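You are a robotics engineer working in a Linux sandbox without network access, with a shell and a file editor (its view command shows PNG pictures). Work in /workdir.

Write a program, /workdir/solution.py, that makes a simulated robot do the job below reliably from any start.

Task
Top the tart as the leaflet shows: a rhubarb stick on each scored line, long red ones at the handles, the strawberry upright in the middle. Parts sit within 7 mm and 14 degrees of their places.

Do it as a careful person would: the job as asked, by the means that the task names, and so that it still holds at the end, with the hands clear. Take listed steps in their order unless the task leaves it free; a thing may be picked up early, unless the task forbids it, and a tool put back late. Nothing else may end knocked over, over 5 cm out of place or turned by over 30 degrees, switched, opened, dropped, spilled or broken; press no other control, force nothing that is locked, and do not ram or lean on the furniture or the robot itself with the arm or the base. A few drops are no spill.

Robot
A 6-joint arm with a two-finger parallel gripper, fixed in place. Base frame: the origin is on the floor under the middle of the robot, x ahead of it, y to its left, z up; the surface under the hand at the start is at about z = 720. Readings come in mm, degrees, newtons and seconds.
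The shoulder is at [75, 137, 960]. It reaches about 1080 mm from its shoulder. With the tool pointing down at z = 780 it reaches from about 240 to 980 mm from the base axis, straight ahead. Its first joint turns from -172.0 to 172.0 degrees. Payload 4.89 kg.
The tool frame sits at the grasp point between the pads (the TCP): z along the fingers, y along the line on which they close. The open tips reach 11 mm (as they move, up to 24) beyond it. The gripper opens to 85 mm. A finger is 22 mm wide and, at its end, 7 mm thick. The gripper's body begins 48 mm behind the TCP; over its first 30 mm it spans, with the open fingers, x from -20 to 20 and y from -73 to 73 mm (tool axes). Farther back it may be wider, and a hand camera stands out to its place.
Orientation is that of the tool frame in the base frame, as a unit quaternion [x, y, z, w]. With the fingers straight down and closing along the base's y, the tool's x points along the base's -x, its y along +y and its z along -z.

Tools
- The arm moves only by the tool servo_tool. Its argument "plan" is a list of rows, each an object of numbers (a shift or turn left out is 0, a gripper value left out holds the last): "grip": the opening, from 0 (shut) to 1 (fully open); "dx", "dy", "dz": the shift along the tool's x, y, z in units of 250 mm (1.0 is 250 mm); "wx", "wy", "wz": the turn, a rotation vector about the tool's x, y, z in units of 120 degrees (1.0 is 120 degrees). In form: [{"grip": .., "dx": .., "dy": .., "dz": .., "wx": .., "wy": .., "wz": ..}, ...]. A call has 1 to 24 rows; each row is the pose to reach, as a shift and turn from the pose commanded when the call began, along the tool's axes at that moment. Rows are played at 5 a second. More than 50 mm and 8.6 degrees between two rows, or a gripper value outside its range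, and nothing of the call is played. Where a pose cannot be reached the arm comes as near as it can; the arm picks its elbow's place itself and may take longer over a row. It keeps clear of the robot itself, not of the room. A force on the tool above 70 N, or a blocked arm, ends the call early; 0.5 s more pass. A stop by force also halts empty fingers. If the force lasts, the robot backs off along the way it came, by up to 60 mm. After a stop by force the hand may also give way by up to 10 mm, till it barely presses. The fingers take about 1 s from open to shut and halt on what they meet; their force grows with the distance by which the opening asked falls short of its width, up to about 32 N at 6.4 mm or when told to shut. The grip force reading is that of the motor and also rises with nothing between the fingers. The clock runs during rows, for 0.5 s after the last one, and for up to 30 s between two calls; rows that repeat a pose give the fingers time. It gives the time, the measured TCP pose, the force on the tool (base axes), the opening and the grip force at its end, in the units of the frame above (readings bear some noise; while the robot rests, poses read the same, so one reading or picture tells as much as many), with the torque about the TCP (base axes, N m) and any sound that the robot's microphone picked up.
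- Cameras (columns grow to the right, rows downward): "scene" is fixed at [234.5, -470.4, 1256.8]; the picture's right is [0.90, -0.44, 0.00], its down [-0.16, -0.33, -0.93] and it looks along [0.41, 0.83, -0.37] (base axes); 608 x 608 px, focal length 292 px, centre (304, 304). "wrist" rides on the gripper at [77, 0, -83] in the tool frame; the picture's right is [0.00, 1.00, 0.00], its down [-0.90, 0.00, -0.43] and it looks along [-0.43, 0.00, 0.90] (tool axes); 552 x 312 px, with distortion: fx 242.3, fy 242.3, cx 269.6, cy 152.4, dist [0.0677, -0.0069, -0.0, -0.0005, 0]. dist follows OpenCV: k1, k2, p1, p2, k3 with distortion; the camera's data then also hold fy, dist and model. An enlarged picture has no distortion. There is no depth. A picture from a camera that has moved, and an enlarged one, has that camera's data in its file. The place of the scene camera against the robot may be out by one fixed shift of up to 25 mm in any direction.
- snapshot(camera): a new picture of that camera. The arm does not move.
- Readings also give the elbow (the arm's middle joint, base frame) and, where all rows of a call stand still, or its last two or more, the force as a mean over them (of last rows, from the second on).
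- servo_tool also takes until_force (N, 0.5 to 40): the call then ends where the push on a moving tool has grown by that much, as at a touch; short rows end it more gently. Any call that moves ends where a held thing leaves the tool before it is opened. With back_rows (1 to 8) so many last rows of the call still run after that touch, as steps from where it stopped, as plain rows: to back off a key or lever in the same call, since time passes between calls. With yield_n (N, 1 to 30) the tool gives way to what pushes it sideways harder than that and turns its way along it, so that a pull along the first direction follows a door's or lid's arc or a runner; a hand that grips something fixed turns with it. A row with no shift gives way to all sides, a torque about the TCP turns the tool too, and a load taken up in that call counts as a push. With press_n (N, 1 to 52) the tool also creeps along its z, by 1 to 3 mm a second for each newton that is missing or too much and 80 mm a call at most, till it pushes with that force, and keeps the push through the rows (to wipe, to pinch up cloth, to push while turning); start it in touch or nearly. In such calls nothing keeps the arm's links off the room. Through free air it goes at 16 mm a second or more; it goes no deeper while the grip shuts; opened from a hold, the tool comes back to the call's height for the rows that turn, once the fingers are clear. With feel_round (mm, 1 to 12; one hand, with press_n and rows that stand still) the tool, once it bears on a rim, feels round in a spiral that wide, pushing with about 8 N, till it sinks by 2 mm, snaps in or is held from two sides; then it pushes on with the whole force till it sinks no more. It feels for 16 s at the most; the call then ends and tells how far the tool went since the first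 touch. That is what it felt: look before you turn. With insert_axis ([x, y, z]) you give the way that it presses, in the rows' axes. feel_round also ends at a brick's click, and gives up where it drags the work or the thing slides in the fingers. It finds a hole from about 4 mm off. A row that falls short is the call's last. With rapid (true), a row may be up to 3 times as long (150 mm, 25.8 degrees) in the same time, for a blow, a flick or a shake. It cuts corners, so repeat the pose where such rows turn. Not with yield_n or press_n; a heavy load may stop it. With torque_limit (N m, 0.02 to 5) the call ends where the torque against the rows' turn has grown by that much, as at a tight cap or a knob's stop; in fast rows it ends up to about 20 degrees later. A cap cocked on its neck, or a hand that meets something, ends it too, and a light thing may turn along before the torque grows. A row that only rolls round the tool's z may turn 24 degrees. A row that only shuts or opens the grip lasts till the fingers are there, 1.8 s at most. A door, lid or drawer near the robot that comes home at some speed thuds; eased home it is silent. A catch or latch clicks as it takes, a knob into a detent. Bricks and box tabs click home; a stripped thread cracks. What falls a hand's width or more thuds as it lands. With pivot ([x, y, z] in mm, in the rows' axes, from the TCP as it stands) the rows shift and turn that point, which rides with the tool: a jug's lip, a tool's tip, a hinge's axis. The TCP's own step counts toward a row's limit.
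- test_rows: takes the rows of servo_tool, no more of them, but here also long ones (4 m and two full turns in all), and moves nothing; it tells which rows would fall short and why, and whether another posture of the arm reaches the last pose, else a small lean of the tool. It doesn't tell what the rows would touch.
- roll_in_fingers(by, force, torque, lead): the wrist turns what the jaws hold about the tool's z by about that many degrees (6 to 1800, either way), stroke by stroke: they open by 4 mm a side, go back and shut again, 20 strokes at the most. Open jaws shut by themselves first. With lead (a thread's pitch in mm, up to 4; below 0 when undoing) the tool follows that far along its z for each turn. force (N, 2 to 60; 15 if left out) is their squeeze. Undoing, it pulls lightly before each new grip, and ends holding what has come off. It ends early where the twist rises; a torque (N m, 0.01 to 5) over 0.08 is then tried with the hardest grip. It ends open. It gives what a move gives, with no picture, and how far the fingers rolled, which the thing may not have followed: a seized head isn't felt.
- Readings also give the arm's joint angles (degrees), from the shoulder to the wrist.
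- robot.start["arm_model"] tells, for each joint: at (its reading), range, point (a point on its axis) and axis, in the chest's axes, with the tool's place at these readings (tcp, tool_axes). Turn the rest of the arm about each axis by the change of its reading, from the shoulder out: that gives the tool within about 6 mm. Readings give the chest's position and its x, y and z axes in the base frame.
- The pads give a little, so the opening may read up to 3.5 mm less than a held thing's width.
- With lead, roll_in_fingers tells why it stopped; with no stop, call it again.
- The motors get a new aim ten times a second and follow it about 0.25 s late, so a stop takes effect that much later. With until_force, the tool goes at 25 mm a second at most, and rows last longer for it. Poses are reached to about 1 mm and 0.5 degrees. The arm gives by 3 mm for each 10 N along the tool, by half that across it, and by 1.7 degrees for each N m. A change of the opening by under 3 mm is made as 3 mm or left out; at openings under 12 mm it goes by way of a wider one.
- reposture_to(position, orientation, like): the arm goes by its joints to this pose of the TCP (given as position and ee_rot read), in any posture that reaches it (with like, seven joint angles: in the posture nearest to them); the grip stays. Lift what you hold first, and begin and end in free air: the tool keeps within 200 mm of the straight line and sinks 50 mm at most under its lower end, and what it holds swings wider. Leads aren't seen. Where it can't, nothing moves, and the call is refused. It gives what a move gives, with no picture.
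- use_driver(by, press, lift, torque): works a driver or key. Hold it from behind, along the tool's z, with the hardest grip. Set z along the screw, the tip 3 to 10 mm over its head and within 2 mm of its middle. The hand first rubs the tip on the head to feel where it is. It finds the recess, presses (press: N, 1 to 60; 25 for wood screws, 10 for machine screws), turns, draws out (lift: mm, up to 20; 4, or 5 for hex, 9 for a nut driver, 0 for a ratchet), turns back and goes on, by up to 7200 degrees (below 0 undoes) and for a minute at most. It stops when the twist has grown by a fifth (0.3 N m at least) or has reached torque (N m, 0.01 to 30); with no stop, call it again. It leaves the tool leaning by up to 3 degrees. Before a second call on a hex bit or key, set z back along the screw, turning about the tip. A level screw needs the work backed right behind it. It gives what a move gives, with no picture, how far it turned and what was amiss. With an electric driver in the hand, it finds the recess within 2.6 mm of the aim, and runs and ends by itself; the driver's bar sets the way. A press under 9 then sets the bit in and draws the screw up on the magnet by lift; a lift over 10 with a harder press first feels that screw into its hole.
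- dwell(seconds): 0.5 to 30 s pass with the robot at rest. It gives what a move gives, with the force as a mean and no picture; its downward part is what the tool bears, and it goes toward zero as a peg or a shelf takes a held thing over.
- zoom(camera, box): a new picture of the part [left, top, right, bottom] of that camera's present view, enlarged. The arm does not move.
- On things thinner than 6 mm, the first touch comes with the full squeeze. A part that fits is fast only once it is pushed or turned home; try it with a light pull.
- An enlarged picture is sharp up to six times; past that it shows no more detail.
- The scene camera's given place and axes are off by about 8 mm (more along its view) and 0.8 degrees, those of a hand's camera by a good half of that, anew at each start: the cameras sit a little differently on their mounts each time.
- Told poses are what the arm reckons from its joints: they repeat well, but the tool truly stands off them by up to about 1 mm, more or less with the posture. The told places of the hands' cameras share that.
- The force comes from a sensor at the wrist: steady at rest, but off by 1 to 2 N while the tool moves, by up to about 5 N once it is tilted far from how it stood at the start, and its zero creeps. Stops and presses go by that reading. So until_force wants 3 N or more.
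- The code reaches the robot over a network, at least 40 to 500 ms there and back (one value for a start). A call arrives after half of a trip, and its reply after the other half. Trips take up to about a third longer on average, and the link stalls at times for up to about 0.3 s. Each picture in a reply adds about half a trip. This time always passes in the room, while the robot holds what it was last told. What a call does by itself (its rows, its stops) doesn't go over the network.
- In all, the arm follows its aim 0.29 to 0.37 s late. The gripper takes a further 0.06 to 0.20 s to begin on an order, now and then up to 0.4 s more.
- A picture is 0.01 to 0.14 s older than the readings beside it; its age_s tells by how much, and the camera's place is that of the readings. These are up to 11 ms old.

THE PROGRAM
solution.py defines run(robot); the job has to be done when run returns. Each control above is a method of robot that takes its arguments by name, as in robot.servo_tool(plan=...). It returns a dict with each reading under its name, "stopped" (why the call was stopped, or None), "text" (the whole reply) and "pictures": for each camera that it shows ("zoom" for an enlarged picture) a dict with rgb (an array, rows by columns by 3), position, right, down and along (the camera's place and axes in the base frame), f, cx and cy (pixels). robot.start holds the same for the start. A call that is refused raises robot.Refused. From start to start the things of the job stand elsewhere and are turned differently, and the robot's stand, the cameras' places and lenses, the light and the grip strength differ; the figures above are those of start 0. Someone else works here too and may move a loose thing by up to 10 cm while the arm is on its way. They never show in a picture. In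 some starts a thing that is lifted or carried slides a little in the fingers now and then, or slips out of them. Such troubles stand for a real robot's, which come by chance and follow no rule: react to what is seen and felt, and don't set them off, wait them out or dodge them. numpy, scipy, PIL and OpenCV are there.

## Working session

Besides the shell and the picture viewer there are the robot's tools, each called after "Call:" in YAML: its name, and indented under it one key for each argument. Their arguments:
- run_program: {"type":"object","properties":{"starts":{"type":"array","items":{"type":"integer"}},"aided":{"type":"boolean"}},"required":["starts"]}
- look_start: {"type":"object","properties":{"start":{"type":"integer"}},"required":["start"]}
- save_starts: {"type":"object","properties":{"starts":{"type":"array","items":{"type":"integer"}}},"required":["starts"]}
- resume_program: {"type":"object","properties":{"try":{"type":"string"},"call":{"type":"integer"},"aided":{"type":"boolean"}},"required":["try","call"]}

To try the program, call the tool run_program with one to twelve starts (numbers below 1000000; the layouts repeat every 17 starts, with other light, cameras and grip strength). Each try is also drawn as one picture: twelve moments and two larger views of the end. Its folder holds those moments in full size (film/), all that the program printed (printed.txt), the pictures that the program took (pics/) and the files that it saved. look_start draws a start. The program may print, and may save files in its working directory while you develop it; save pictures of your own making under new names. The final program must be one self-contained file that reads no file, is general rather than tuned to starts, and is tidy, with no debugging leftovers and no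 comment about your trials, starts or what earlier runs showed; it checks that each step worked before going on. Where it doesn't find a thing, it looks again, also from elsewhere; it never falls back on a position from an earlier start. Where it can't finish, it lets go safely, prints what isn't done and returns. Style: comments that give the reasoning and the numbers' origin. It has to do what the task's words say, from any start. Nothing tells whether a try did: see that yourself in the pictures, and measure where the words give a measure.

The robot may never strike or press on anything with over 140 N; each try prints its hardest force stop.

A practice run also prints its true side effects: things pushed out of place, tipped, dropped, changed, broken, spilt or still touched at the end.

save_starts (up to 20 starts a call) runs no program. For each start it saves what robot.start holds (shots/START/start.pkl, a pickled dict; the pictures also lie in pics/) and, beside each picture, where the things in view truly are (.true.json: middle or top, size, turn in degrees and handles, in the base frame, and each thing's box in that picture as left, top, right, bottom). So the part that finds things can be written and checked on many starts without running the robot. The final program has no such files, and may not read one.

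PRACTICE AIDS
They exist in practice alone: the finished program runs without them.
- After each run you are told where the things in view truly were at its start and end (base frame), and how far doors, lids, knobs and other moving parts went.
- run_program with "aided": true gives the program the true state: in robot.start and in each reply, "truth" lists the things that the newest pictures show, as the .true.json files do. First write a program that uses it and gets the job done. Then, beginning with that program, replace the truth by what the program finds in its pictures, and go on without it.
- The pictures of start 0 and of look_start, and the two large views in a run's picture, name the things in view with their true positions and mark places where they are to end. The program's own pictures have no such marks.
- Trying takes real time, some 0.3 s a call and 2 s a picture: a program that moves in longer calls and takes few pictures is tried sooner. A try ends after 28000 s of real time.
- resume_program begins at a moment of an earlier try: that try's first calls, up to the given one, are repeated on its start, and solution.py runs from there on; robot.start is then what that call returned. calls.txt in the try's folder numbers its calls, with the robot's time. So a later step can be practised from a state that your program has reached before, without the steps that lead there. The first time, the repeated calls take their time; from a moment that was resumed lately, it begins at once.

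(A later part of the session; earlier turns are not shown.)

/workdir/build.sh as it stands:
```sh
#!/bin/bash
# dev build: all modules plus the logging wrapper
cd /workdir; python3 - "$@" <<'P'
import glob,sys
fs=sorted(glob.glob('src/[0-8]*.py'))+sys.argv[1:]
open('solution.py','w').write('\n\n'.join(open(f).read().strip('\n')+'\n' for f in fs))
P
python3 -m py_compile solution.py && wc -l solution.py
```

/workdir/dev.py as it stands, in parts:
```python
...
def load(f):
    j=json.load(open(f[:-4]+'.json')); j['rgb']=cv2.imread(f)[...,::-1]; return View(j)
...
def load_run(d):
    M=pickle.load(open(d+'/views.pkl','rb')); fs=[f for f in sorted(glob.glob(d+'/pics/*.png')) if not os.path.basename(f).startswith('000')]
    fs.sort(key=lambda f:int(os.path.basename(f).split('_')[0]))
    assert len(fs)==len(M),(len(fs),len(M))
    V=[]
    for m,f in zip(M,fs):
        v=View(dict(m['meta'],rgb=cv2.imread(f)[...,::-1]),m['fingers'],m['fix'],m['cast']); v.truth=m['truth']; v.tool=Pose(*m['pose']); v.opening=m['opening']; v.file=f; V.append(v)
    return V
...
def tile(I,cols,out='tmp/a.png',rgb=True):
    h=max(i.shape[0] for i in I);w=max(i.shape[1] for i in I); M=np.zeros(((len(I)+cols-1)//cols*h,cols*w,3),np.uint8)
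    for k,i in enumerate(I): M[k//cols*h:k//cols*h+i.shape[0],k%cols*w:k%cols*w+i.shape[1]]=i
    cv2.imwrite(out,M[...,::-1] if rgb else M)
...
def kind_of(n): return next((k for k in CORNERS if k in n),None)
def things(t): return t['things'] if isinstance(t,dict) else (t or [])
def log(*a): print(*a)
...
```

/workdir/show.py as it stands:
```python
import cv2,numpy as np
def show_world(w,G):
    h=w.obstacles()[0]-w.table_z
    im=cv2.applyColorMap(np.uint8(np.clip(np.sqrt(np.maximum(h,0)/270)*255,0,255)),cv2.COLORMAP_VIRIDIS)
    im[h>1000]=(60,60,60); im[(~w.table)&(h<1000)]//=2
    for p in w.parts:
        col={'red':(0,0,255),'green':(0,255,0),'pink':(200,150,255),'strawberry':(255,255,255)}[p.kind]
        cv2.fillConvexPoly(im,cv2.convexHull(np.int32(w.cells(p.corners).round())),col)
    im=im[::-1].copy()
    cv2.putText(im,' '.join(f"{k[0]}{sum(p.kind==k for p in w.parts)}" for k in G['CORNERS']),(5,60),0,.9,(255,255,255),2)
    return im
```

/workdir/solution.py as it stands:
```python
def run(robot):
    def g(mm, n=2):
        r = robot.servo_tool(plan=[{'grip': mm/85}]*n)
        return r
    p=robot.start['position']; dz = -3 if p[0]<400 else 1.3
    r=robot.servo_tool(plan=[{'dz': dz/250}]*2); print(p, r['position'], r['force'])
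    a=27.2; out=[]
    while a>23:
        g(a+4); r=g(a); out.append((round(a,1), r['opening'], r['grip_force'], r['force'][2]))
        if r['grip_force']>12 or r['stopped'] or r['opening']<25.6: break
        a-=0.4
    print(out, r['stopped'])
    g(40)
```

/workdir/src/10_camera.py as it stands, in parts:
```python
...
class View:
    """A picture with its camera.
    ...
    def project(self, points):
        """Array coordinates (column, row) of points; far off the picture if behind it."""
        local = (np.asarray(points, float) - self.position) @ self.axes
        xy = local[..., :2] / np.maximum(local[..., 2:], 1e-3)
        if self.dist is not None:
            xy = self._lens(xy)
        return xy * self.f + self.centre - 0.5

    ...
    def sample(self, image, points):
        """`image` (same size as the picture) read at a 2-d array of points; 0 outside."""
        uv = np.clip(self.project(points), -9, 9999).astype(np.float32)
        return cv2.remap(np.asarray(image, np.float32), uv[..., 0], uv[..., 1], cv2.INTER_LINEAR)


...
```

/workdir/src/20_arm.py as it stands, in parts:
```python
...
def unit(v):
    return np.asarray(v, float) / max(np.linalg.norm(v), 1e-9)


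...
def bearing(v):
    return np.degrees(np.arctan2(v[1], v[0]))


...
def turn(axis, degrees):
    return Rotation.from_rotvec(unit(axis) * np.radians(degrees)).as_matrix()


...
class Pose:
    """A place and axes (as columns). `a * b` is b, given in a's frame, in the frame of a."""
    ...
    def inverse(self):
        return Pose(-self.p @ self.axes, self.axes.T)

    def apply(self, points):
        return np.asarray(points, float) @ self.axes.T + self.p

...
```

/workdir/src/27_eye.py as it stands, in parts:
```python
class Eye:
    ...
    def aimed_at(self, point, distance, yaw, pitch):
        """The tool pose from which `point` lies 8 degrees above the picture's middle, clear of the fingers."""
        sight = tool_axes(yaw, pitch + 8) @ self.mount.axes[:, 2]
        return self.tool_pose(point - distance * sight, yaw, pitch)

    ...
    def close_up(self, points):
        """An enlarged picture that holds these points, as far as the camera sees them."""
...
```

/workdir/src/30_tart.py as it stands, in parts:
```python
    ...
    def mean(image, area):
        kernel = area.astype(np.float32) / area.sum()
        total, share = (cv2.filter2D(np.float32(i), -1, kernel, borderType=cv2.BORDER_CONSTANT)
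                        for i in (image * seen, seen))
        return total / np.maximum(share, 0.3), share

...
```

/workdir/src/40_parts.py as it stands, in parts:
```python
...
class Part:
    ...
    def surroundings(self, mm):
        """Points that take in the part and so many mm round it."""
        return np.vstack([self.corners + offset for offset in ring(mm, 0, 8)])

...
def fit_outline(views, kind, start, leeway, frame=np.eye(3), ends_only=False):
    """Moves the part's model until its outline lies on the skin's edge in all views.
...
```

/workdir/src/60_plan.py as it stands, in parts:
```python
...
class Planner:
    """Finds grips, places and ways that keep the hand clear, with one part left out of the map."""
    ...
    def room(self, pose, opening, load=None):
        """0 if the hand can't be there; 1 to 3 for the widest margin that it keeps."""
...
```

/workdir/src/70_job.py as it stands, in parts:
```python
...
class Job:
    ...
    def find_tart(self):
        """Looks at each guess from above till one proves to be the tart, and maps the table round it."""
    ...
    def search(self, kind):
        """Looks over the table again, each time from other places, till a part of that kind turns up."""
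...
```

```bash
cd /workdir && grep -h gripped runs/011*/log.txt | awk '{print $6}' | sort -n | awk '{a[NR]=$1} END{print a[1],a[int(NR*.1)],a[int(NR/2)],a[int(NR*.9)],a[NR-2],a[NR-1],a[NR]}'; grep -v trials runs/011_start11/log.txt | grep -n "slot red 300" | head -2; grep -v trials runs/011_start11/log.txt | awk '/slot red 240/{f=1} f' | head -42 | cut -c1-170
```

```text
0.0 9.8 13.2 20.3 23.0 28.4 32.2
115:[438s c216 v69] slot red 300 try 1 part red [268.  753.7 735.9] 0.88
122:[455s c226 v72] slot red 300 try 2 part red [269.6 754.1 735.9] 0.88
[412s c203 v65] slot red 240 try 1 part red [383.2 675.7 735.9] 0.88
[417s c205 v66]   fit red 1 0.96 [382.9 675.4 735.9] y57 p-0 r-0 | TRUE d[0.1 0.6 0.1] dyaw -0 tilt 0
[420s c207 v67]   fit red 2 0.83 [383.1 675.3 735.9] y57 p0 r-0 | TRUE d[-0.1  0.7  0.1] dyaw 0 tilt 0
[420s c207 v67]   plan final 0.1 w 18 30 lean 0 in hand [ 0.  -0.  18.4] goal [575.1 502.1 749.9] y15 p0 r0
[425s c209 v67]   gripped 18.5 9.7 width 18.5 [-0.6, -0.2, 0.6]
[430s c212 v68]   in hand 0.64 [ 0.5  0.  -0.1] [ 0.  -0.3 -0. ] | TRUE d[-0.2  0.6 -0.5] dyaw -0 tilt 0
[434s c213 v68]   touch [-0.3 -0.1 -0.1]
[438s c216 v69]   check red 240 0.77 off [0.6 0.3] | TRUE d[-0.3  1.4  0.1] dyaw -1 tilt 0
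[438s c216 v69] slot red 300 try 1 part red [268.  753.7 735.9] 0.88
[441s c218 v70]   fit red 1 0.89 [269.5 753.6 735.9] y26 p-0 r-0 | TRUE d[-0.5  0.4  0.1] dyaw -1 tilt 0
[443s c219 v70]   cramped 12
[446s c221 v71]   fit red 2 0.85 [269.7 753.6 735.9] y26 p-0 r-0 | TRUE d[-0.7  0.4  0.1] dyaw -1 tilt 0
[446s c221 v71]   plan final 3.1 w 18 30 lean 10 in hand [ 8.   0.  20.6] goal [516.5 560.2 749.9] y75 p0 r0
[448s c222 v71]   blocked on the way down [ 1.   0.5 44. ] [0.0, -0.5, 0.6]
[450s c223 v71]   cramped 12
[455s c226 v72] slot red 300 try 2 part red [269.6 754.1 735.9] 0.88
[458s c228 v73]   fit red 1 0.89 [269.7 753.9 735.9] y26 p-0 r-0 | TRUE d[-0.7  0.1  0.1] dyaw -1 tilt 0
[460s c229 v73]   cramped 12
[464s c230 v73]   travel stopped [281.5 758.4 800.2] [0.9, -2.6, 1.2]
[464s c230 v73]   cramped 12
[469s c233 v74]   fit red 2 0.83 [269.8 753.7 735.9] y26 p0 r-0 | TRUE d[-0.8  0.3  0.1] dyaw -1 tilt 0
[474s c234 v74]   cramped 12
[477s c235 v74]   travel stopped [280.5 757.6 798.1] [-0.2, -1.6, 1.2]
[477s c235 v74]   no way there
[477s c235 v74]   cramped 12
[482s c238 v75] search red
[503s c252 v82] slot red 300 try 4 part red [269.6 754.  735.9] 0.9
[509s c254 v83]   fit red 1 0.89 [269.5 753.6 735.9] y26 p-0 r-0 | TRUE d[-0.5  0.4  0.1] dyaw -1 tilt 0
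[511s c255 v83]   cramped 12
[514s c257 v84]   fit red 2 0.85 [269.7 753.7 735.9] y26 p-0 r-0 | TRUE d[-0.7  0.3  0.1] dyaw -1 tilt 0
[514s c257 v84]   plan final 3.1 w 18 30 lean 10 in hand [ 8.   0.  20.6] goal [516.5 560.2 749.9] y75 p0 r0
[516s c258 v84]   blocked on the way down [ 0.2 -0.2 45. ] [0.4, -2.8, -0.4]
[518s c259 v84]   cramped 12
[524s c262 v85] slot red 300 try 5 part red [269.5 754.4 735.9] 0.88
[527s c264 v86]   fit red 1 0.9 [269.5 753.7 735.9] y26 p-0 r-0 | TRUE d[-0.5  0.3  0.1] dyaw -1 tilt 0
[530s c265 v86]   cramped 12
[533s c267 v87]   fit red 2 0.86 [269.7 753.6 735.9] y26 p-0 r-0 | TRUE d[-0.7  0.4  0.1] dyaw -1 tilt 0
[533s c267 v87]   plan final 3.1 w 18 30 lean 10 in hand [ 8.  -0.  20.6] goal [516.5 560.2 749.9] y75 p0 r0
[535s c268 v87]   blocked on the way down [ 0.6  0.1 43.5] [-0.4, -0.8, 0.2]
[537s c269 v87]   cramped 12
[542s c272 v88] search red
[563s c284 v94] slot red 300 try 7 part red [268.6 754.9 735.9] 0.9
```

```bash
cd /workdir && grep -v trials runs/011_start15/log.txt | awk '/slot green 210/{f=1} f' | head -95 | cut -c1-170
```

```text
[630s c310 v95] slot green 210 try 1 part green [ 253.5 -658.1  735.7] 0.81
[639s c313 v96]   fit green 1 0.94 [ 254.7 -658.2  735.7] y133 p-0 r0 | TRUE d[0.3 1.2 0.3] dyaw 0 tilt 0
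[643s c315 v97]   fit green 2 0.87 [ 254.7 -658.1  735.7] y133 p-0 r0 | TRUE d[0.3 1.1 0.3] dyaw -0 tilt 0
[643s c315 v97]   plan stage 9.6 w 50 62 lean 10 in hand [-4.   0.  17.9] goal [ 320.6 -437.2  727.7] y120 p0 r0
[649s c317 v97]   gripped 48.8 12.1 width 50.0 [-0.1, -0.3, 0.1]
[653s c320 v98]   in hand 0.8 [-1.2 -0.2  0.4] [ 0.  0. -0.] | TRUE d[ 0.3 -0.1 -0.4] dyaw -0 tilt 0
[658s c321 v98]   touch [-0.4 -0.1 -0.1]
[661s c323 v98] slot green 210 try 2 part green [ 320.6 -437.2  727.7] 0.8
[665s c325 v99]   fit green 1 0.89 [ 321.7 -436.1  727.7] y120 p-0 r-0 | TRUE d[0.3 0.1 0.3] dyaw -0 tilt 0
[667s c327 v100]   fit green 2 0.86 [ 321.9 -436.   727.7] y120 p-0 r-0 | TRUE d[0.1 0.  0.3] dyaw -0 tilt 0
[667s c327 v100]   plan final 0.5 w 18 30 lean 0 in hand [ 0.   0.  20.6] goal [ 495.1 -538.8  749.7] y75 p0 r0
[672s c329 v100]   gripped 18.4 12.8 width 18.5 [-0.1, -0.3, -0.1]
[676s c332 v101]   in hand 0.76 [-0.5  0.1 -0. ] [ 0. -0. -0.] | TRUE d[-0.6 -0.3 -0.3] dyaw 0 tilt 0
[681s c333 v101]   touch [-0.2  0.2 -0.1]
[684s c336 v102]   check green 210 0.79 off [0.5 0.2] | TRUE d[ 0.2 -0.5  0.3] dyaw 0 tilt 0
[684s c336 v102] slot green 270 try 1 part green [ 791.7 -169.3  727.7] 0.84
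[694s c339 v103]   fit green 1 0.7 [ 790.9 -169.5  727.7] y135 p-0 r-180 | TRUE d[-0.9 -0.5 -0.7] dyaw -0 tilt 156
[704s c341 v103]   cramped 12
[707s c343 v104]   fit green 2 0.62 [ 790.9 -169.3  727.7] y135 p0 r-180 | TRUE d[-0.9 -0.7 -0.7] dyaw -0 tilt 156
[707s c343 v104]   plan stage 21.6 w 50 62 lean 60 in hand [-4.  -0.  20.4] goal [ 320.6 -437.2  729.1] y150 p0 r-90
[713s c345 v104]   gripped 48.8 12.2 width 50.0 [-1.3, 0.4, 0.0]
[721s c349 v105]   in hand 0.55 [-2.1  0.   0.2] [ 0. -0. -0.] | TRUE d[-0.1 -0.1  0.7] dyaw -0 tilt 67
[726s c351 v105]   touch [ 0.1 -0.4  3.6]
[729s c353 v105] slot green 270 try 2 part green [ 320.6 -437.2  729.1] 0.86
[736s c356 v106]   gone or other kind
[741s c358 v107] slot green 270 try 3 part green [ 313.3 -451.   727.7] 0.83
[743s c360 v108]   fit green 1 0.83 [ 312.5 -451.9  727.7] y150 p-0 r-180 | TRUE d[ 0.5 -0.1  0.3] dyaw 0 tilt 177
[748s c362 v109]   fit green 2 0.85 [ 312.5 -451.9  727.7] y150 p-0 r180 | TRUE d[ 0.5 -0.1  0.3] dyaw 0 tilt 177
[748s c362 v109]   plan stage 20.8 w 50 62 lean 40 in hand [ 0.   0.  22.9] goal [ 480.6 -265.2  729.1] y150 p0 r-90
[754s c364 v109]   gripped 48.8 12.6 width 50.0 [1.0, 0.3, -1.2]
[761s c367 v110]   in hand 0.49 [-2.2  0.1  0.2] [0. 0. 0.] | TRUE d[-0.8 -0.6  1.9] dyaw 0 tilt 88
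[766s c368 v110]   touch [-0.8  0.3  0.3]
[769s c370 v110] slot green 270 try 4 part green [ 480.6 -265.2  729.1] 0.85
[772s c372 v111]   fit green 1 0.65 [ 478.1 -268.4  729.1] y150 p0 r90 | TRUE d[-0.1 -0.6 -0.1] dyaw -0 tilt 102
[775s c374 v112]   fit green 2 0.54 [ 477.9 -268.5  729.1] y150 p0 r-90 | TRUE d[ 0.1 -0.5 -0.1] dyaw -0 tilt 102
[779s c376 v113]   fit green 3 0.65 [ 478.  -268.4  729.1] y150 p0 r-90 | TRUE d[ 0.  -0.6 -0.1] dyaw -0 tilt 102
[779s c376 v113]   plan stage 12.7 w 50 62 lean 30 in hand [-4.   0.  20.4] goal [ 480.6 -265.2  727.7] y150 p0 r0
[785s c378 v113]   gripped 48.8 11.7 width 50.0 [0.8, 0.2, -0.7]
[791s c381 v114]   in hand 0.75 [-2.1  0.2  0.3] [0. 0. 0.] | TRUE d[0.1 0.4 0.1] dyaw -0 tilt 13
[796s c382 v114]   touch [0.1 0.5 0.1]
[799s c384 v114] slot green 270 try 5 part green [ 480.6 -265.2  727.7] 0.73
[805s c386 v115]   fit green 1 0.89 [ 480.4 -264.6  727.7] y150 p-0 r-180 | TRUE d[0.6 0.6 0.3] dyaw -0 tilt 0
[811s c388 v116]   fit green 2 0.67 [ 481.7 -262.4  729.1] y150 p-0 r90 | TRUE d[-0.7 -1.6 -1.1] dyaw 0 tilt 0
[811s c388 v116]   plan stage 12.7 w 50 62 lean 50 in hand [ 0.  -0.  22.9] goal [ 320.6 -437.2  727.7] y150 p0 r0
[817s c390 v116]   gripped 48.8 10.2 width 50.0 [-1.7, 0.4, -0.4]
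[823s c393 v117]   in hand 0.45 [-5.9  0.2  0.1] [ 0. -0.  0.] | TRUE d[ 0.2 -0.4  2. ] dyaw 0 tilt 90
[828s c395 v117]   touch [ 0.4 -0.7  7.3]
[831s c397 v117] slot green 270 try 6 part green [ 320.6 -437.2  727.7] 0.82
[835s c399 v118]   fit green 1 0.7 [ 319.3 -440.7  727.7] y150 p-0 r180 | TRUE d[-1.3 -2.3  1.3] dyaw -0 tilt 102
[840s c401 v119]   fit green 2 0.75 [ 318.9 -441.6  729.1] y150 p-0 r-90 | TRUE d[-0.9 -1.4 -0.1] dyaw 0 tilt 102
[848s c404 v120]   fit green 3 0.75 [ 318.8 -441.7  729.1] y150 p-0 r-90 | TRUE d[-0.8 -1.3 -0.1] dyaw 0 tilt 102
[848s c404 v120]   plan stage 12.7 w 50 62 lean 30 in hand [-4.   0.  20.4] goal [ 480.6 -265.2  727.7] y150 p0 r0
[854s c406 v120]   gripped 48.8 12.1 width 50.0 [1.1, 1.3, 2.2]
[861s c409 v121]   in hand 0.5 [0.3 0.2 0.3] [0. 0. 0.] | TRUE d[1.3 0.4 1.5] dyaw -0 tilt 13
[865s c410 v121]   touch [-0.5  0.7  1.6]
[868s c412 v121] slot green 270 try 7 part green [ 480.6 -265.2  727.7] 0.82
[874s c414 v122]   fit green 1 0.89 [ 479.7 -264.8  727.7] y150 p-0 r-180 | TRUE d[1.3 0.8 0.3] dyaw 0 tilt 0
[880s c416 v123]   fit green 2 0.66 [ 481.  -262.5  729.1] y150 p-0 r90 | TRUE d[-0.  -1.5 -1.1] dyaw 0 tilt 0
[880s c416 v123]   plan stage 12.7 w 50 62 lean 50 in hand [ 0.   0.  22.9] goal [ 320.6 -437.2  727.7] y150 p0 r0
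[886s c418 v123]   gripped 48.8 12.0 width 50.0 [-1.4, -0.2, -0.6]
[892s c421 v124]   in hand 0.4 [-6.8  0.1  0.1] [ 0. -0.  0.] | TRUE d[0.5 0.1 2.7] dyaw -0 tilt 90
[897s c423 v124]   touch [ 0.6 -0.8  8.2]
[898s c425 v125]   in hand 0.38 [-2.1  0.1  0.1] [0. 0. 0.] | TRUE d[6.4 0.3 2.3] dyaw -0 tilt 91
[903s c427 v125]   touch [-0.6  0.3  9.1]
[904s c428 v125]   put aside
[912s c432 v125]   lost at [ 310.7 -455.7  796.6] 58.0
[917s c434 v126] slot green 270 try 8 part green [ 319.9 -443.1  727.7] 0.83
[920s c436 v127]   fit green 1 0.66 [ 319.1 -441.2  727.7] y150 p-0 r180 | TRUE d[-1.1 -1.8  1.3] dyaw -0 tilt 102
[924s c438 v128]   fit green 2 0.63 [ 318.2 -442.9  729.1] y150 p-0 r-90 | TRUE d[-0.2 -0.1 -0.1] dyaw -0 tilt 102
[924s c438 v128]   plan stage 12.7 w 50 62 lean 30 in hand [-4.   0.  20.4] goal [ 480.6 -265.2  727.7] y150 p0 r0
[930s c440 v128]   gripped 48.8 12.0 width 50.0 [1.0, 0.4, -0.7]
[937s c443 v129]   in hand 0.75 [-1.7  0.3  0.2] [0. 0. 0.] | TRUE d[ 0.9  0.2 -0.1] dyaw 0 tilt 12
[941s c444 v129]   touch [ 0.3 -0.2 -0. ]
[944s c446 v129] slot green 270 try 9 part green [ 480.6 -265.2  727.7] 0.81
[950s c448 v130]   fit green 1 0.88 [ 480.6 -265.2  727.7] y150 p-0 r-180 | TRUE d[1.4 1.2 0.3] dyaw -0 tilt 0
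[956s c450 v131]   fit green 2 0.64 [ 482.1 -263.1  729.1] y150 p-0 r90 | TRUE d[-0.1 -0.9 -1.1] dyaw -0 tilt 0
[956s c450 v131]   plan stage 12.7 w 50 62 lean 50 in hand [-0.   0.  22.9] goal [ 320.6 -437.2  727.7] y150 p0 r0
[962s c452 v131]   gripped 48.8 11.7 width 50.0 [-1.2, 0.0, 0.1]
[968s c455 v132]   in hand 0.42 [-7.3  0.1  0.1] [ 0. -0.  0.] | TRUE d[-0.   0.4  2.3] dyaw 0 tilt 90
[973s c457 v132]   touch [-0.   0.6  8.3]
[974s c459 v133]   in hand 0.35 [-1.7  0.2  0. ] [-0.  0.  0.] | TRUE d[7.2 0.3 2.2] dyaw -0 tilt 91
[979s c461 v133]   touch [-0.2 -0.5  9.2]
[980s c462 v133]   put aside
[988s c466 v133]   lost at [ 309.9 -455.1  796.5] 58.0
[993s c468 v134] slot green 270 try 10 part green [ 318.7 -442.6  727.7] 0.83
[995s c470 v135]   fit green 1 0.66 [ 318.4 -440.8  727.7] y151 p-0 r180 | TRUE d[-1.4 -2.2  1.3] dyaw -1 tilt 102
[999s c472 v136]   fit green 2 0.71 [ 317.2 -443.2  729.1] y150 p-0 r-90 | TRUE d[-0.2  0.2 -0.1] dyaw -0 tilt 102
[999s c472 v136]   plan stage 12.7 w 50 62 lean 30 in hand [-4.   0.  20.4] goal [ 480.6 -265.2  727.7] y150 p0 r0
[1005s c474 v136]   gripped 49.2 9.9 width 50.0 [0.7, 0.4, -1.3]
[1012s c477 v137]   in hand 0.55 [-1.3  0.2  0.3] [0. 0. 0.] | TRUE d[-0.5 -0.5  1.7] dyaw 0 tilt 13
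[1018s c479 v137]   touch [ 0.3 -0.   2.2]
[1021s c481 v137] slot green 330 try 1 part green [ 480.6 -265.2  727.7] 0.81
[1027s c483 v138]   fit green 1 0.9 [ 480.5 -265.6  727.7] y150 p-0 r-180 | TRUE d[0.5 0.6 0.3] dyaw 0 tilt 0
[1032s c485 v139]   fit green 2 0.64 [ 482.  -263.2  729.1] y150 p-0 r90 | TRUE d[-1.  -1.8 -1.1] dyaw 0 tilt 0
[1032s c485 v139]   plan stage 12.7 w 50 62 lean 50 in hand [ 0.   0.  22.9] goal [ 320.6 -437.2  727.7] y150 p0 r0
```

```bash
cd /workdir && cat > t1.py <<'E'
from dev import *
I=[]
for d,idx in (('011_start15',(114,115,110,111,107,108)),('011_start13',(24,25,30,31,33,34))):
    V=load_run('runs/'+d)
    for i in idx: I.append(V[i].rgb)
tile(I,3)
E
python3 t1.py
```

```text
(no output)
```

View /workdir/tmp/a.png

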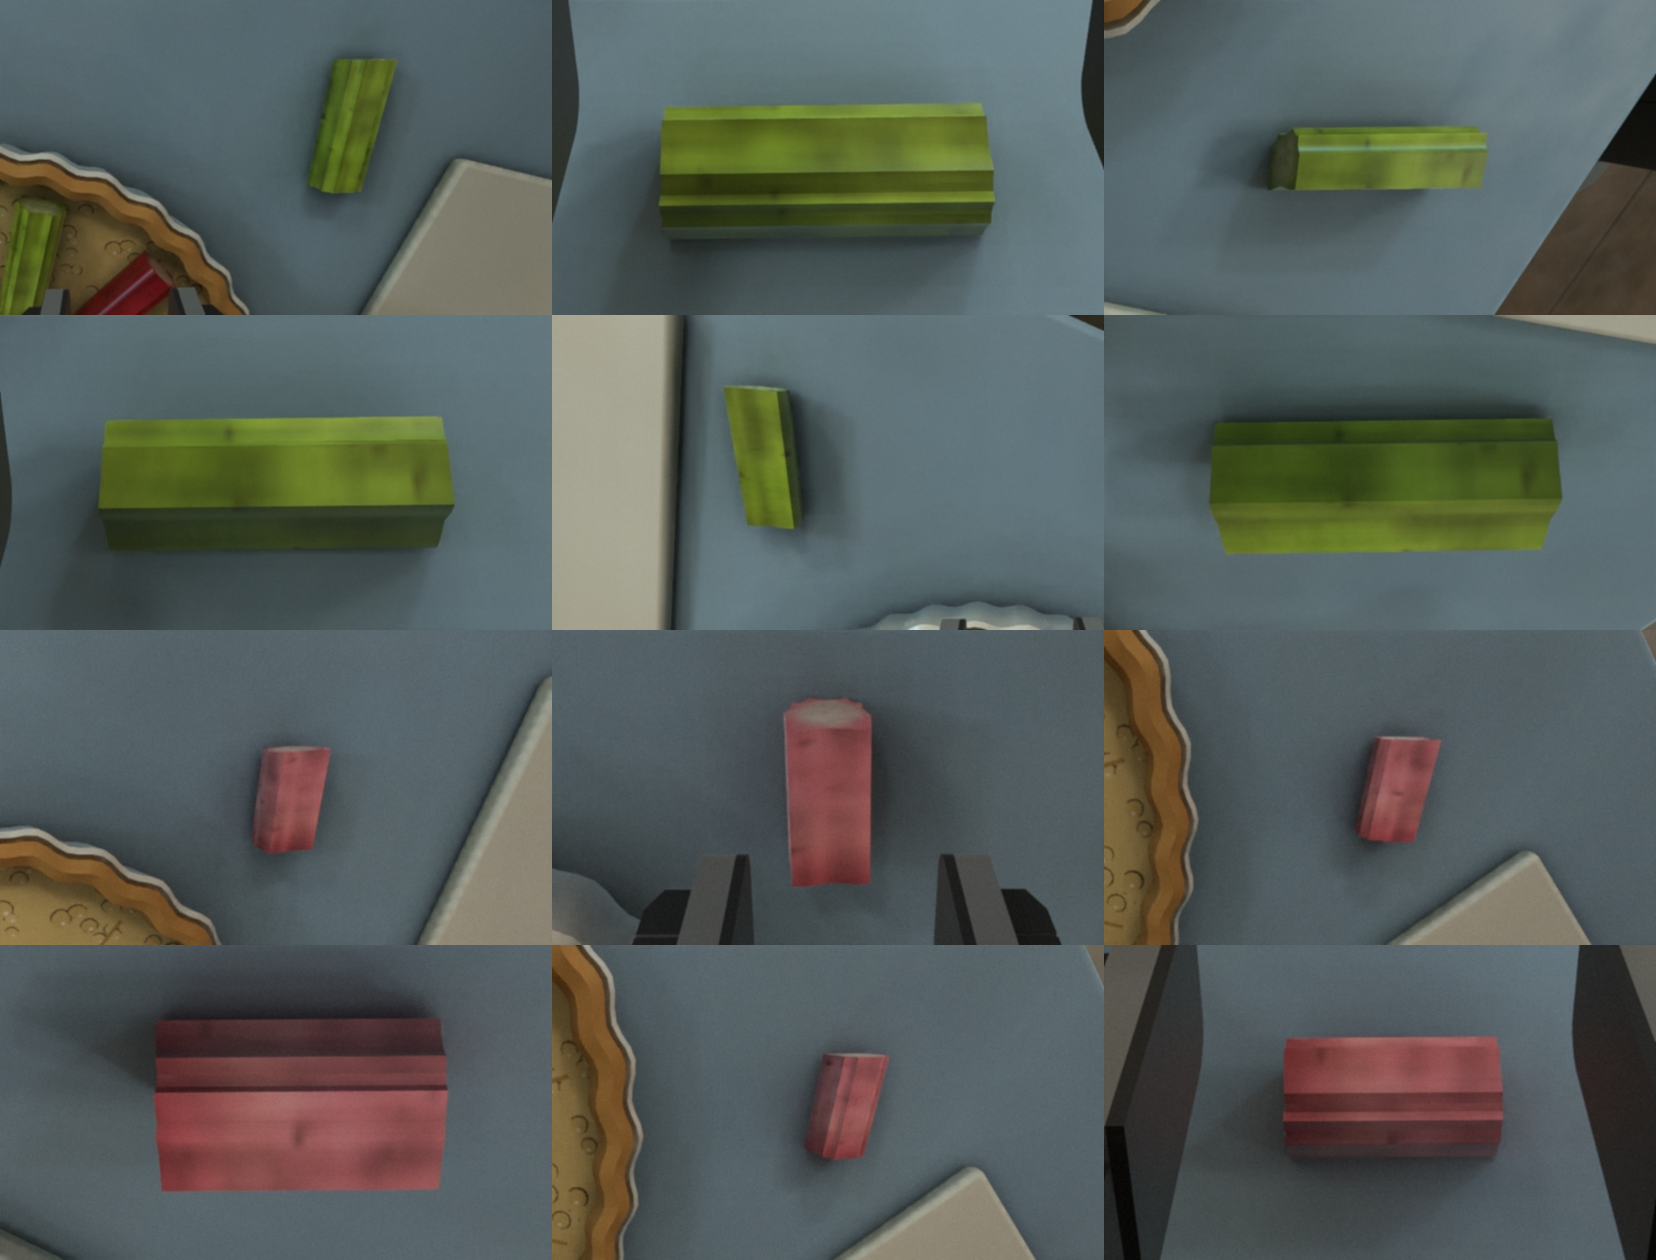

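```bash
cd /workdir && cat > mkdata.py <<'E'
# gathers (kind, views, fitted pose, true tilt) of every fit in the given runs
from dev import *
import re
def events(d):
    V=load_run(d); out=[]; cur=[]
    for l in open(d+'/log.txt'):
        m=re.match(r'\[\d+s c\d+ v(\d+)\]\s+fit (\w+) (\d) ([\d.]+) \[\s*([-\d.]+)\s+([-\d.]+)\s+([-\d.]+)\s*\] y([-\d]+) p([-\d]+) r([-\d]+)(.*)',l)
        if not m: continue
        n=int(m[1]); k=int(m[3]); cur=(cur if k>1 else [])+[n-1]
        p=np.array([float(m[i]) for i in (5,6,7)]); axes=turn(UP,float(m[8]))@turn(Y_AXIS,-float(m[9]))@turn(X_AXIS,float(m[10]))
        t=re.search(r'TRUE d\[(.*)\] dyaw (\S+) tilt (\d+)',m[11])
        out.append(dict(run=d,idx=list(cur),views=[V[i] for i in cur],kind=m[2],score=float(m[4]),pose=Pose(p,axes),tilt=int(t[3]) if t else None,centre=p+np.array(t[1].split(),float) if t else None))
    return V,out
E
cat > t1.py <<'E'
from mkdata import *
I=[]
for d in ('runs/011_start4','runs/011_start3'):
    V,E=events(d)
    for kind in ('pink','red','green'):
        n=0
        for e in E:
            if e['kind']==kind and len(e['idx'])==2 and e['tilt']==0 and e['score']>0.75 and n<3:
                s,p=fit_outline(e['views'],kind,Pose(e['pose'].p,turn(UP,bearing(e['pose'].axes[:,0]))),FLAT)
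                v=e['views'][1]; eye=p.inverse().apply(v.position); L=SIZE[kind][0]/2
                if abs(eye[0])<L+25: continue
                y,z=np.meshgrid(np.arange(-11,11,.08),np.arange(10,-10,-.08))
                P=p.apply(np.stack([np.full_like(y,np.sign(eye[0])*L),y,z],-1))
                im=np.stack([v.sample(v.rgb[...,c],P) for c in range(3)],-1); im=np.uint8(np.clip(im*200/np.percentile(im,99),0,255))
                for _,a,b in CORNERS[kind][:11]: cv2.circle(im,(int((a+11)/.08),int((10-b)/.08)),2,(0,255,255),-1)
                I.append(im); n+=1
tile(I,6)
E
python3 t1.py
```

```text
(no output)
```

View /workdir/tmp/a.png

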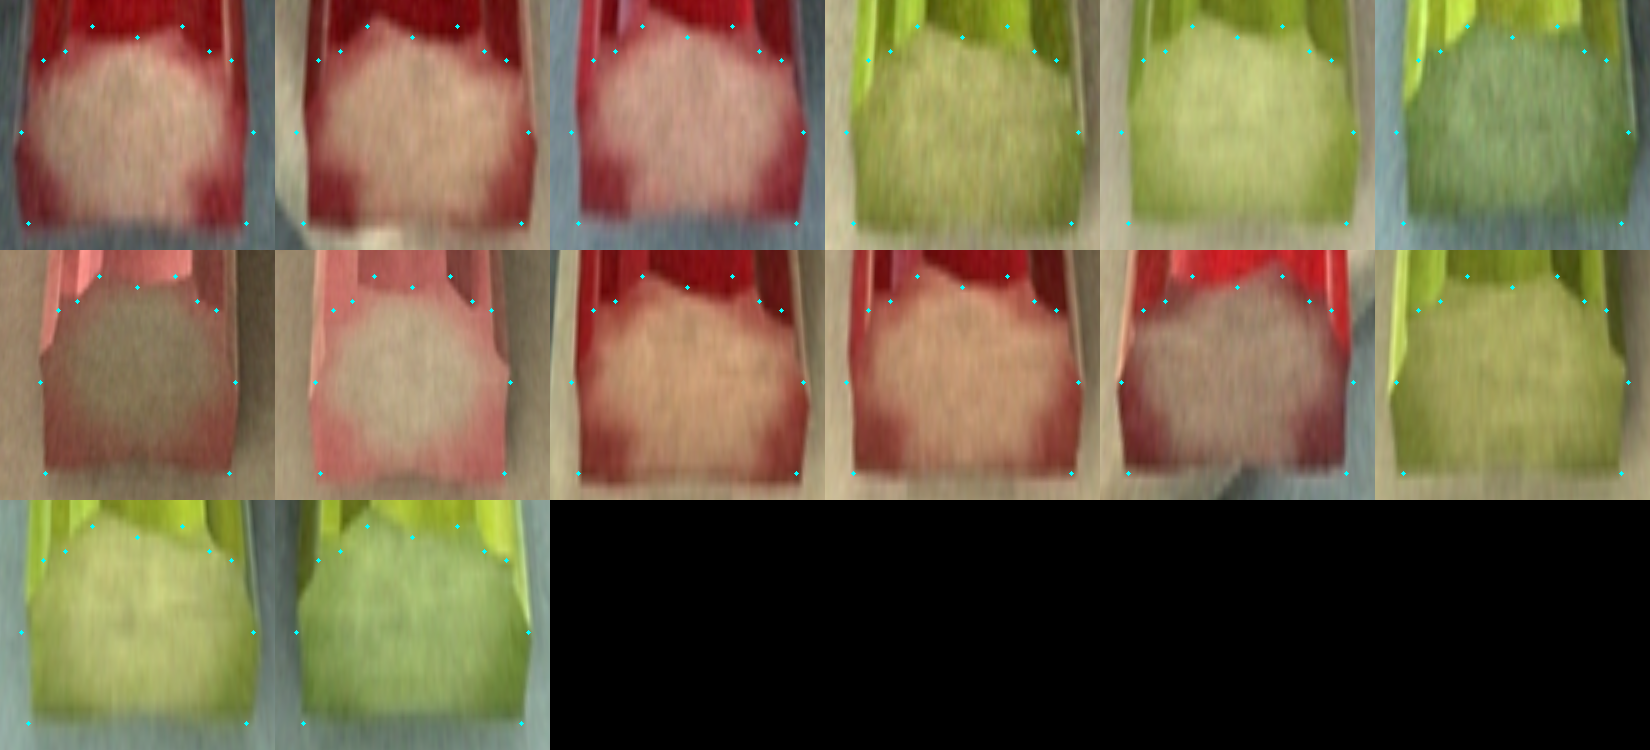

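```bash
cd /workdir && cat > t1.py <<'E'
from mkdata import *
import pickle
S=[]
for d in ('runs/010_start4','runs/011_start4','runs/011_start3','runs/011_start11','runs/011_start13','runs/011_start15','runs/011_start0'):
    try: V,E=events(d)
    except Exception as x: print(d,x); continue
    seen=set()
    for e in E:
        if e['kind']=='strawberry' or len(e['idx'])<2 or e['tilt'] is None: continue
        T=[t for t in things(e['views'][-1].truth) if e['kind'] in t['name']]
        t=min(T,key=lambda t:np.linalg.norm(np.array(t['centre'])-e['pose'].p))
        key=(tuple(t['centre']),t['yaw'],t.get('tilt'))
        if key in seen: continue
        seen.add(key)
        S.append(dict(run=d,idx=e['idx'],kind=e['kind'],t=t,views=[(dict(v.picture),v.fingers,v.fix,v.cast) for v in e['views']]))
pickle.dump(S,open('tmp/S.pkl','wb')); print(len(S), sorted(s['t'].get('tilt') for s in S)); print(S[0]['t'])
E
python3 t1.py
cat > t2.py <<'E'
from dev import *
S=pickle.load(open('tmp/S.pkl','rb'))
y,z=np.meshgrid(np.arange(-12,12,.05),np.arange(11,-11,-.05))
A={k:np.zeros((5,)+y.shape) for k in CORNERS}; N={k:np.zeros(5) for k in CORNERS}
for s in S:
    t=s['t']; k=s['kind']
    if t.get('tilt',0)>0: continue
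    V=[View(*v) for v in s['views']]
    sc,p=fit_outline(V,k,Pose([*t['centre'][:2],round((t['centre'][2]-728)/8)*8+727.85],turn(UP,t['yaw'])),FLAT)
    if sc<0.72: continue
    for v in V:
        eye=p.inverse().apply(v.position)[1:]; d=-unit(eye); n=np.array([-d[1],d[0]])
        u=np.arange(-16,16,.05); xs=np.linspace(-.3,.3,40)*SIZE[k][0]
        P=np.stack([np.broadcast_to(xs[:,None],(40,len(u))),np.broadcast_to(u*n[0],(40,len(u))),np.broadcast_to(u*n[1],(40,len(u)))],-1)
        prof=v.sample(np.log(v.rgb.astype('f4')+8).mean(-1),p.apply(P)).mean(0)
        g=np.abs(ndimage.gaussian_filter1d(prof,2,order=1))*20; g=np.minimum(g,0.35)
        q=np.stack([y,z],-1)-eye; uu=(q@n)/(q@d)*np.linalg.norm(eye)
        b=int(np.clip(round(np.degrees(np.arctan2(eye[0],eye[1]))/18),-2,2))+2
        A[k][b]+=np.interp(uu,u,g); N[k][b]+=1
I=[]
for k in ('pink','red','green'):
    print(k,N[k]); m=np.mean([A[k][b]/N[k][b] for b in range(5) if N[k][b]>1],0); im=np.uint8(np.clip(m/m.max(),0,1)**1.5*255); im=cv2.cvtColor(im,cv2.COLOR_GRAY2RGB)
    for _,a,b in CORNERS[k][:11]: cv2.circle(im,(int((a+12)/.05),int((11-b)/.05)),2,(0,255,255),-1)
    I.append(im)
tile(I,3)
E
python3 t2.py
```

```text
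167 [0, 0, 0, 0, 0, 0, 0, 0, 0, 0, 0, 0, 0, 0, 0, 0, 0, 0, 0, 0, 0, 0, 0, 0, 0, 0, 0, 0, 0, 0, 0, 0, 0, 0, 0, 0, 0, 0, 0, 0, 0, 0, 0, 0, 0, 0, 0, 0, 0, 0, 0, 0, 0, 0, 0, 0, 0, 0, 0, 0, 0, 0, 0, 0, 0, 0, 0, 0, 0, 0, 0, 0, 0, 0, 0, 0, 0, 0, 0, 0, 0, 0, 0, 0, 0, 0, 0, 0, 0, 0, 0, 0, 0, 0, 0, 0, 0, 0, 0, 0, 0, 0, 0, 0, 0, 0, 0, 0, 0, 0, 0, 0, 0, 0, 0, 0, 0, 0, 0, 0, 0, 0, 0, 0, 0, 0, 10, 10, 10, 10, 14, 16, 17, 19, 19, 25, 25, 28, 29, 87, 87, 88, 100, 100, 102, 102, 102, 102, 102, 102, 102, 102, 102, 102, 102, 102, 102, 102, 102, 102, 102, 156, 164, 172, 177, 177, 177]
{'name': 'short pink rhubarb stick', 'centre': [317.0, 672.0, 736.0], 'size': [32.0, 16.0, 16.0], 'yaw': 175.0, 'tilt': 0, 'foot_top_z': [728.0, 744.0]}
pink [ 7.  1. 13.  3. 12.]
red [ 7.  3. 28.  3. 21.]
green [10.  3. 27.  3. 21.]
```

View /workdir/tmp/a.png

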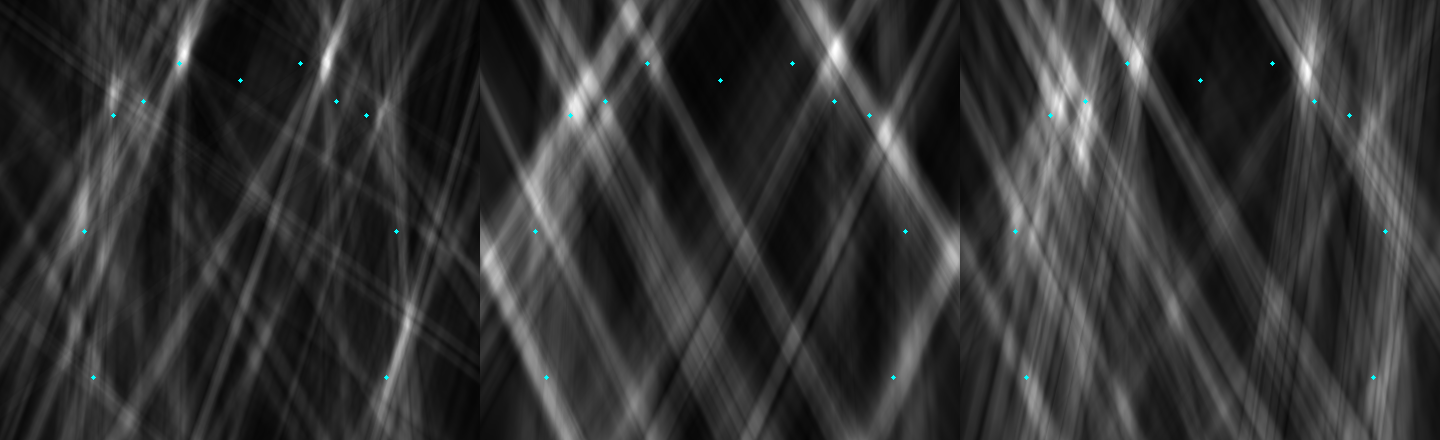

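```bash
cd /workdir && cat > tmp/exp.py <<'E'
def _explore(self):
    self.find_tart()
    planner = Planner(self.arm, self.world); done = {}
    for part in self.world.parts:
        if part.kind == 'strawberry' or done.get(part.kind, 0) >= 2 or abs(part.pose.p[2] - 736) > 1.5: continue
        for flip, pitch in product((0, 180), (-55, -45)):
            yaw = bearing(part.pose.axes[:, 0]) + flip
            pose = self.eye.aimed_at(part.pose.p, 200, yaw, pitch)
            if planner.room(pose, 85) == 3 and self.go(pose, 85):
                self.eye.close_up(part.surroundings(6)); log('endon', part.kind, part.pose.p, yaw, pitch)
                done[part.kind] = done.get(part.kind, 0) + 1
                break
Job.run = _explore
E
./build.sh src/90_dev.py tmp/exp.py
```

```text
1657 solution.py
```

Call:
run_program:
  starts: [3]
  aided: true

```text
start 3: the program ran to its end; ended at 82 s after 38 calls; force stops 0; side effects: none; picture: runs/019_start3/film.png
truly, at the start (base frame, mm): long red rhubarb stick middle [447.0, 683.0, 736.0], turned 39.0 degrees; long green rhubarb stick middle [146.0, 692.0, 728.0], turned 36.0 degrees; long red rhubarb stick middle [563.0, 270.0, 736.0], turned -69.0 degrees; long red rhubarb stick middle [347.0, 811.0, 736.0], turned 157.0 degrees; long green rhubarb stick middle [728.0, 255.0, 736.0], turned 43.0 degrees; long red rhubarb stick middle [688.0, 295.0, 736.0], turned 40.0 degrees; long green rhubarb stick middle [245.0, 676.0, 736.0], turned -139.0 degrees; long red rhubarb stick middle [661.0, 187.0, 736.0], turned 53.0 degrees; long green rhubarb stick middle [621.0, 228.0, 736.0], turned 42.0 degrees; long red rhubarb stick middle [309.0, 606.0, 736.0], turned 27.0 degrees; long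 green rhubarb stick middle [824.0, 401.0, 731.0], turned 149.0 degrees; short pink rhubarb stick middle [235.0, 545.0, 736.0], turned -120.0 degrees; short pink rhubarb stick middle [642.0, 317.0, 736.0], turned 4.0 degrees; short pink rhubarb stick middle [660.0, 371.0, 736.0], turned -167.0 degrees; short pink rhubarb stick middle [196.0, 595.0, 736.0], turned 137.0 degrees; strawberry middle [310.0, 476.0, 734.0], turned 79.0 degrees
truly, at the end (base frame, mm): long green rhubarb stick middle [146.0, 692.0, 728.0], turned 36.0 degrees; long red rhubarb stick middle [563.0, 270.0, 736.0], turned -69.0 degrees; long red rhubarb stick middle [347.0, 811.0, 736.0], turned 157.0 degrees; long green rhubarb stick middle [728.0, 255.0, 736.0], turned 43.0 degrees; long red rhubarb stick middle [688.0, 295.0, 736.0], turned 40.0 degrees; long green rhubarb stick middle [245.0, 676.0, 736.0], turned -139.0 degrees; long red rhubarb stick middle [661.0, 187.0, 736.0], turned 53.0 degrees; long green rhubarb stick middle [621.0, 228.0, 736.0], turned 42.0 degrees; long red rhubarb stick middle [309.0, 606.0, 736.0], turned 27.0 degrees; long green rhubarb stick middle [824.0, 401.0, 731.0], turned 149.0 degrees; short pink rhubarb stick middle [235.0, 545.0, 736.0], turned -120.0 degrees; short pink rhubarb stick middle [642.0, 317.0, 736.0], turned 4.0 degrees; short pink rhubarb stick middle [660.0, 371.0, 736.0], turned -167.0 degrees; short pink rhubarb stick middle [286.0, 647.0, 736.0], turned 4.0 degrees; short pink rhubarb stick middle [196.0, 595.0, 736.0], turned 137.0 degrees; strawberry middle [310.0, 476.0, 734.0], turned 79.0 degrees
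Not done: the strawberry; the pink stick 30 degrees from the handle; the pink stick 90 degrees from the handle; the pink stick 150 degrees from the handle; the pink stick 210 degrees from the handle; the pink stick 270 degrees from the handle; the pink stick 330 degrees from the handle; the red stick 0 degrees from the handle; the red stick 60 degrees from the handle; the red stick 120 degrees from the handle; the red stick 180 degrees from the handle; the red stick 240 degrees from the handle; the red stick 300 degrees from the handle; the green stick 30 degrees from the handle; the green stick 90 degrees from the handle; the green stick 150 degrees from the handle; the green stick 210 degrees from the handle; the green stick 270 degrees from the handle; the green stick 330 degrees from the handle
clock 81.9 calls 38 views 18 cpu 25
```

```bash
cd /workdir && grep endon runs/019_start3/log.txt; cat > t1.py <<'E'
from dev import *
V=load_run('runs/019_start3')[14:]; I=[]
for v in V:
    T=[t for t in things(v.truth) if 'stick' in t['name']]
    t=min(T,key=lambda t:np.linalg.norm(v.project(t['centre'])-[276,156])); k=kind_of(t['name'])
    sc,p=fit_outline([v],k,Pose([*t['centre'][:2],735.85],turn(UP,t['yaw'])),FLAT)
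    eye=p.inverse().apply(v.position); L=SIZE[k][0]/2; print(k,t['centre'],t['yaw'],sc,p.p,eye)
    y,z=np.meshgrid(np.arange(-12,12,.04),np.arange(11,-11,-.04))
    P=p.apply(np.stack([np.full_like(y,np.sign(eye[0])*L),y,z],-1))
    im=np.stack([v.sample(v.rgb[...,c],P) for c in range(3)],-1); im=np.uint8(np.clip(im*230/np.percentile(im,99),0,255))
    for a in range(-12,13,2):
        for b in range(-10,11,2): cv2.circle(im,(int((a+12)/.04),int((11-b)/.04)),1+(a==0 or b==0),(255,255,255),-1)
    I.append(im)
tile(I,2)
E
python3 t1.py
```

```text
[67s c31 v15] endon red [689.3 292.8 736.4] 36.0 -55
[71s c33 v16] endon red [662.4 185.3 736.4] 48.00000000000001 -45
[78s c36 v17] endon pink [285.5 647.6 736.4] 192.0 -55
[82s c38 v18] endon pink [197.1 595.6 736.4] 132.0 -55
red [688.0, 295.0, 736.0] 40.0 0.5479604446997641 [686.53 293.24 735.85] [-185.71    8.29   61.51]
red [661.0, 187.0, 736.0] 53.0 0.6132701598853071 [660.87 186.45 735.85] [-173.52    9.92   92.55]
pink [286.0, 647.0, 736.0] 4.0 0.5773391553910567 [285.62 646.26 735.85] [187.1   24.72  61.7 ]
green [146.0, 692.0, 728.0] 36.0 0.2534342302156126 [161.45 676.22 735.85] [ 101.4  -253.4    61.31]
```

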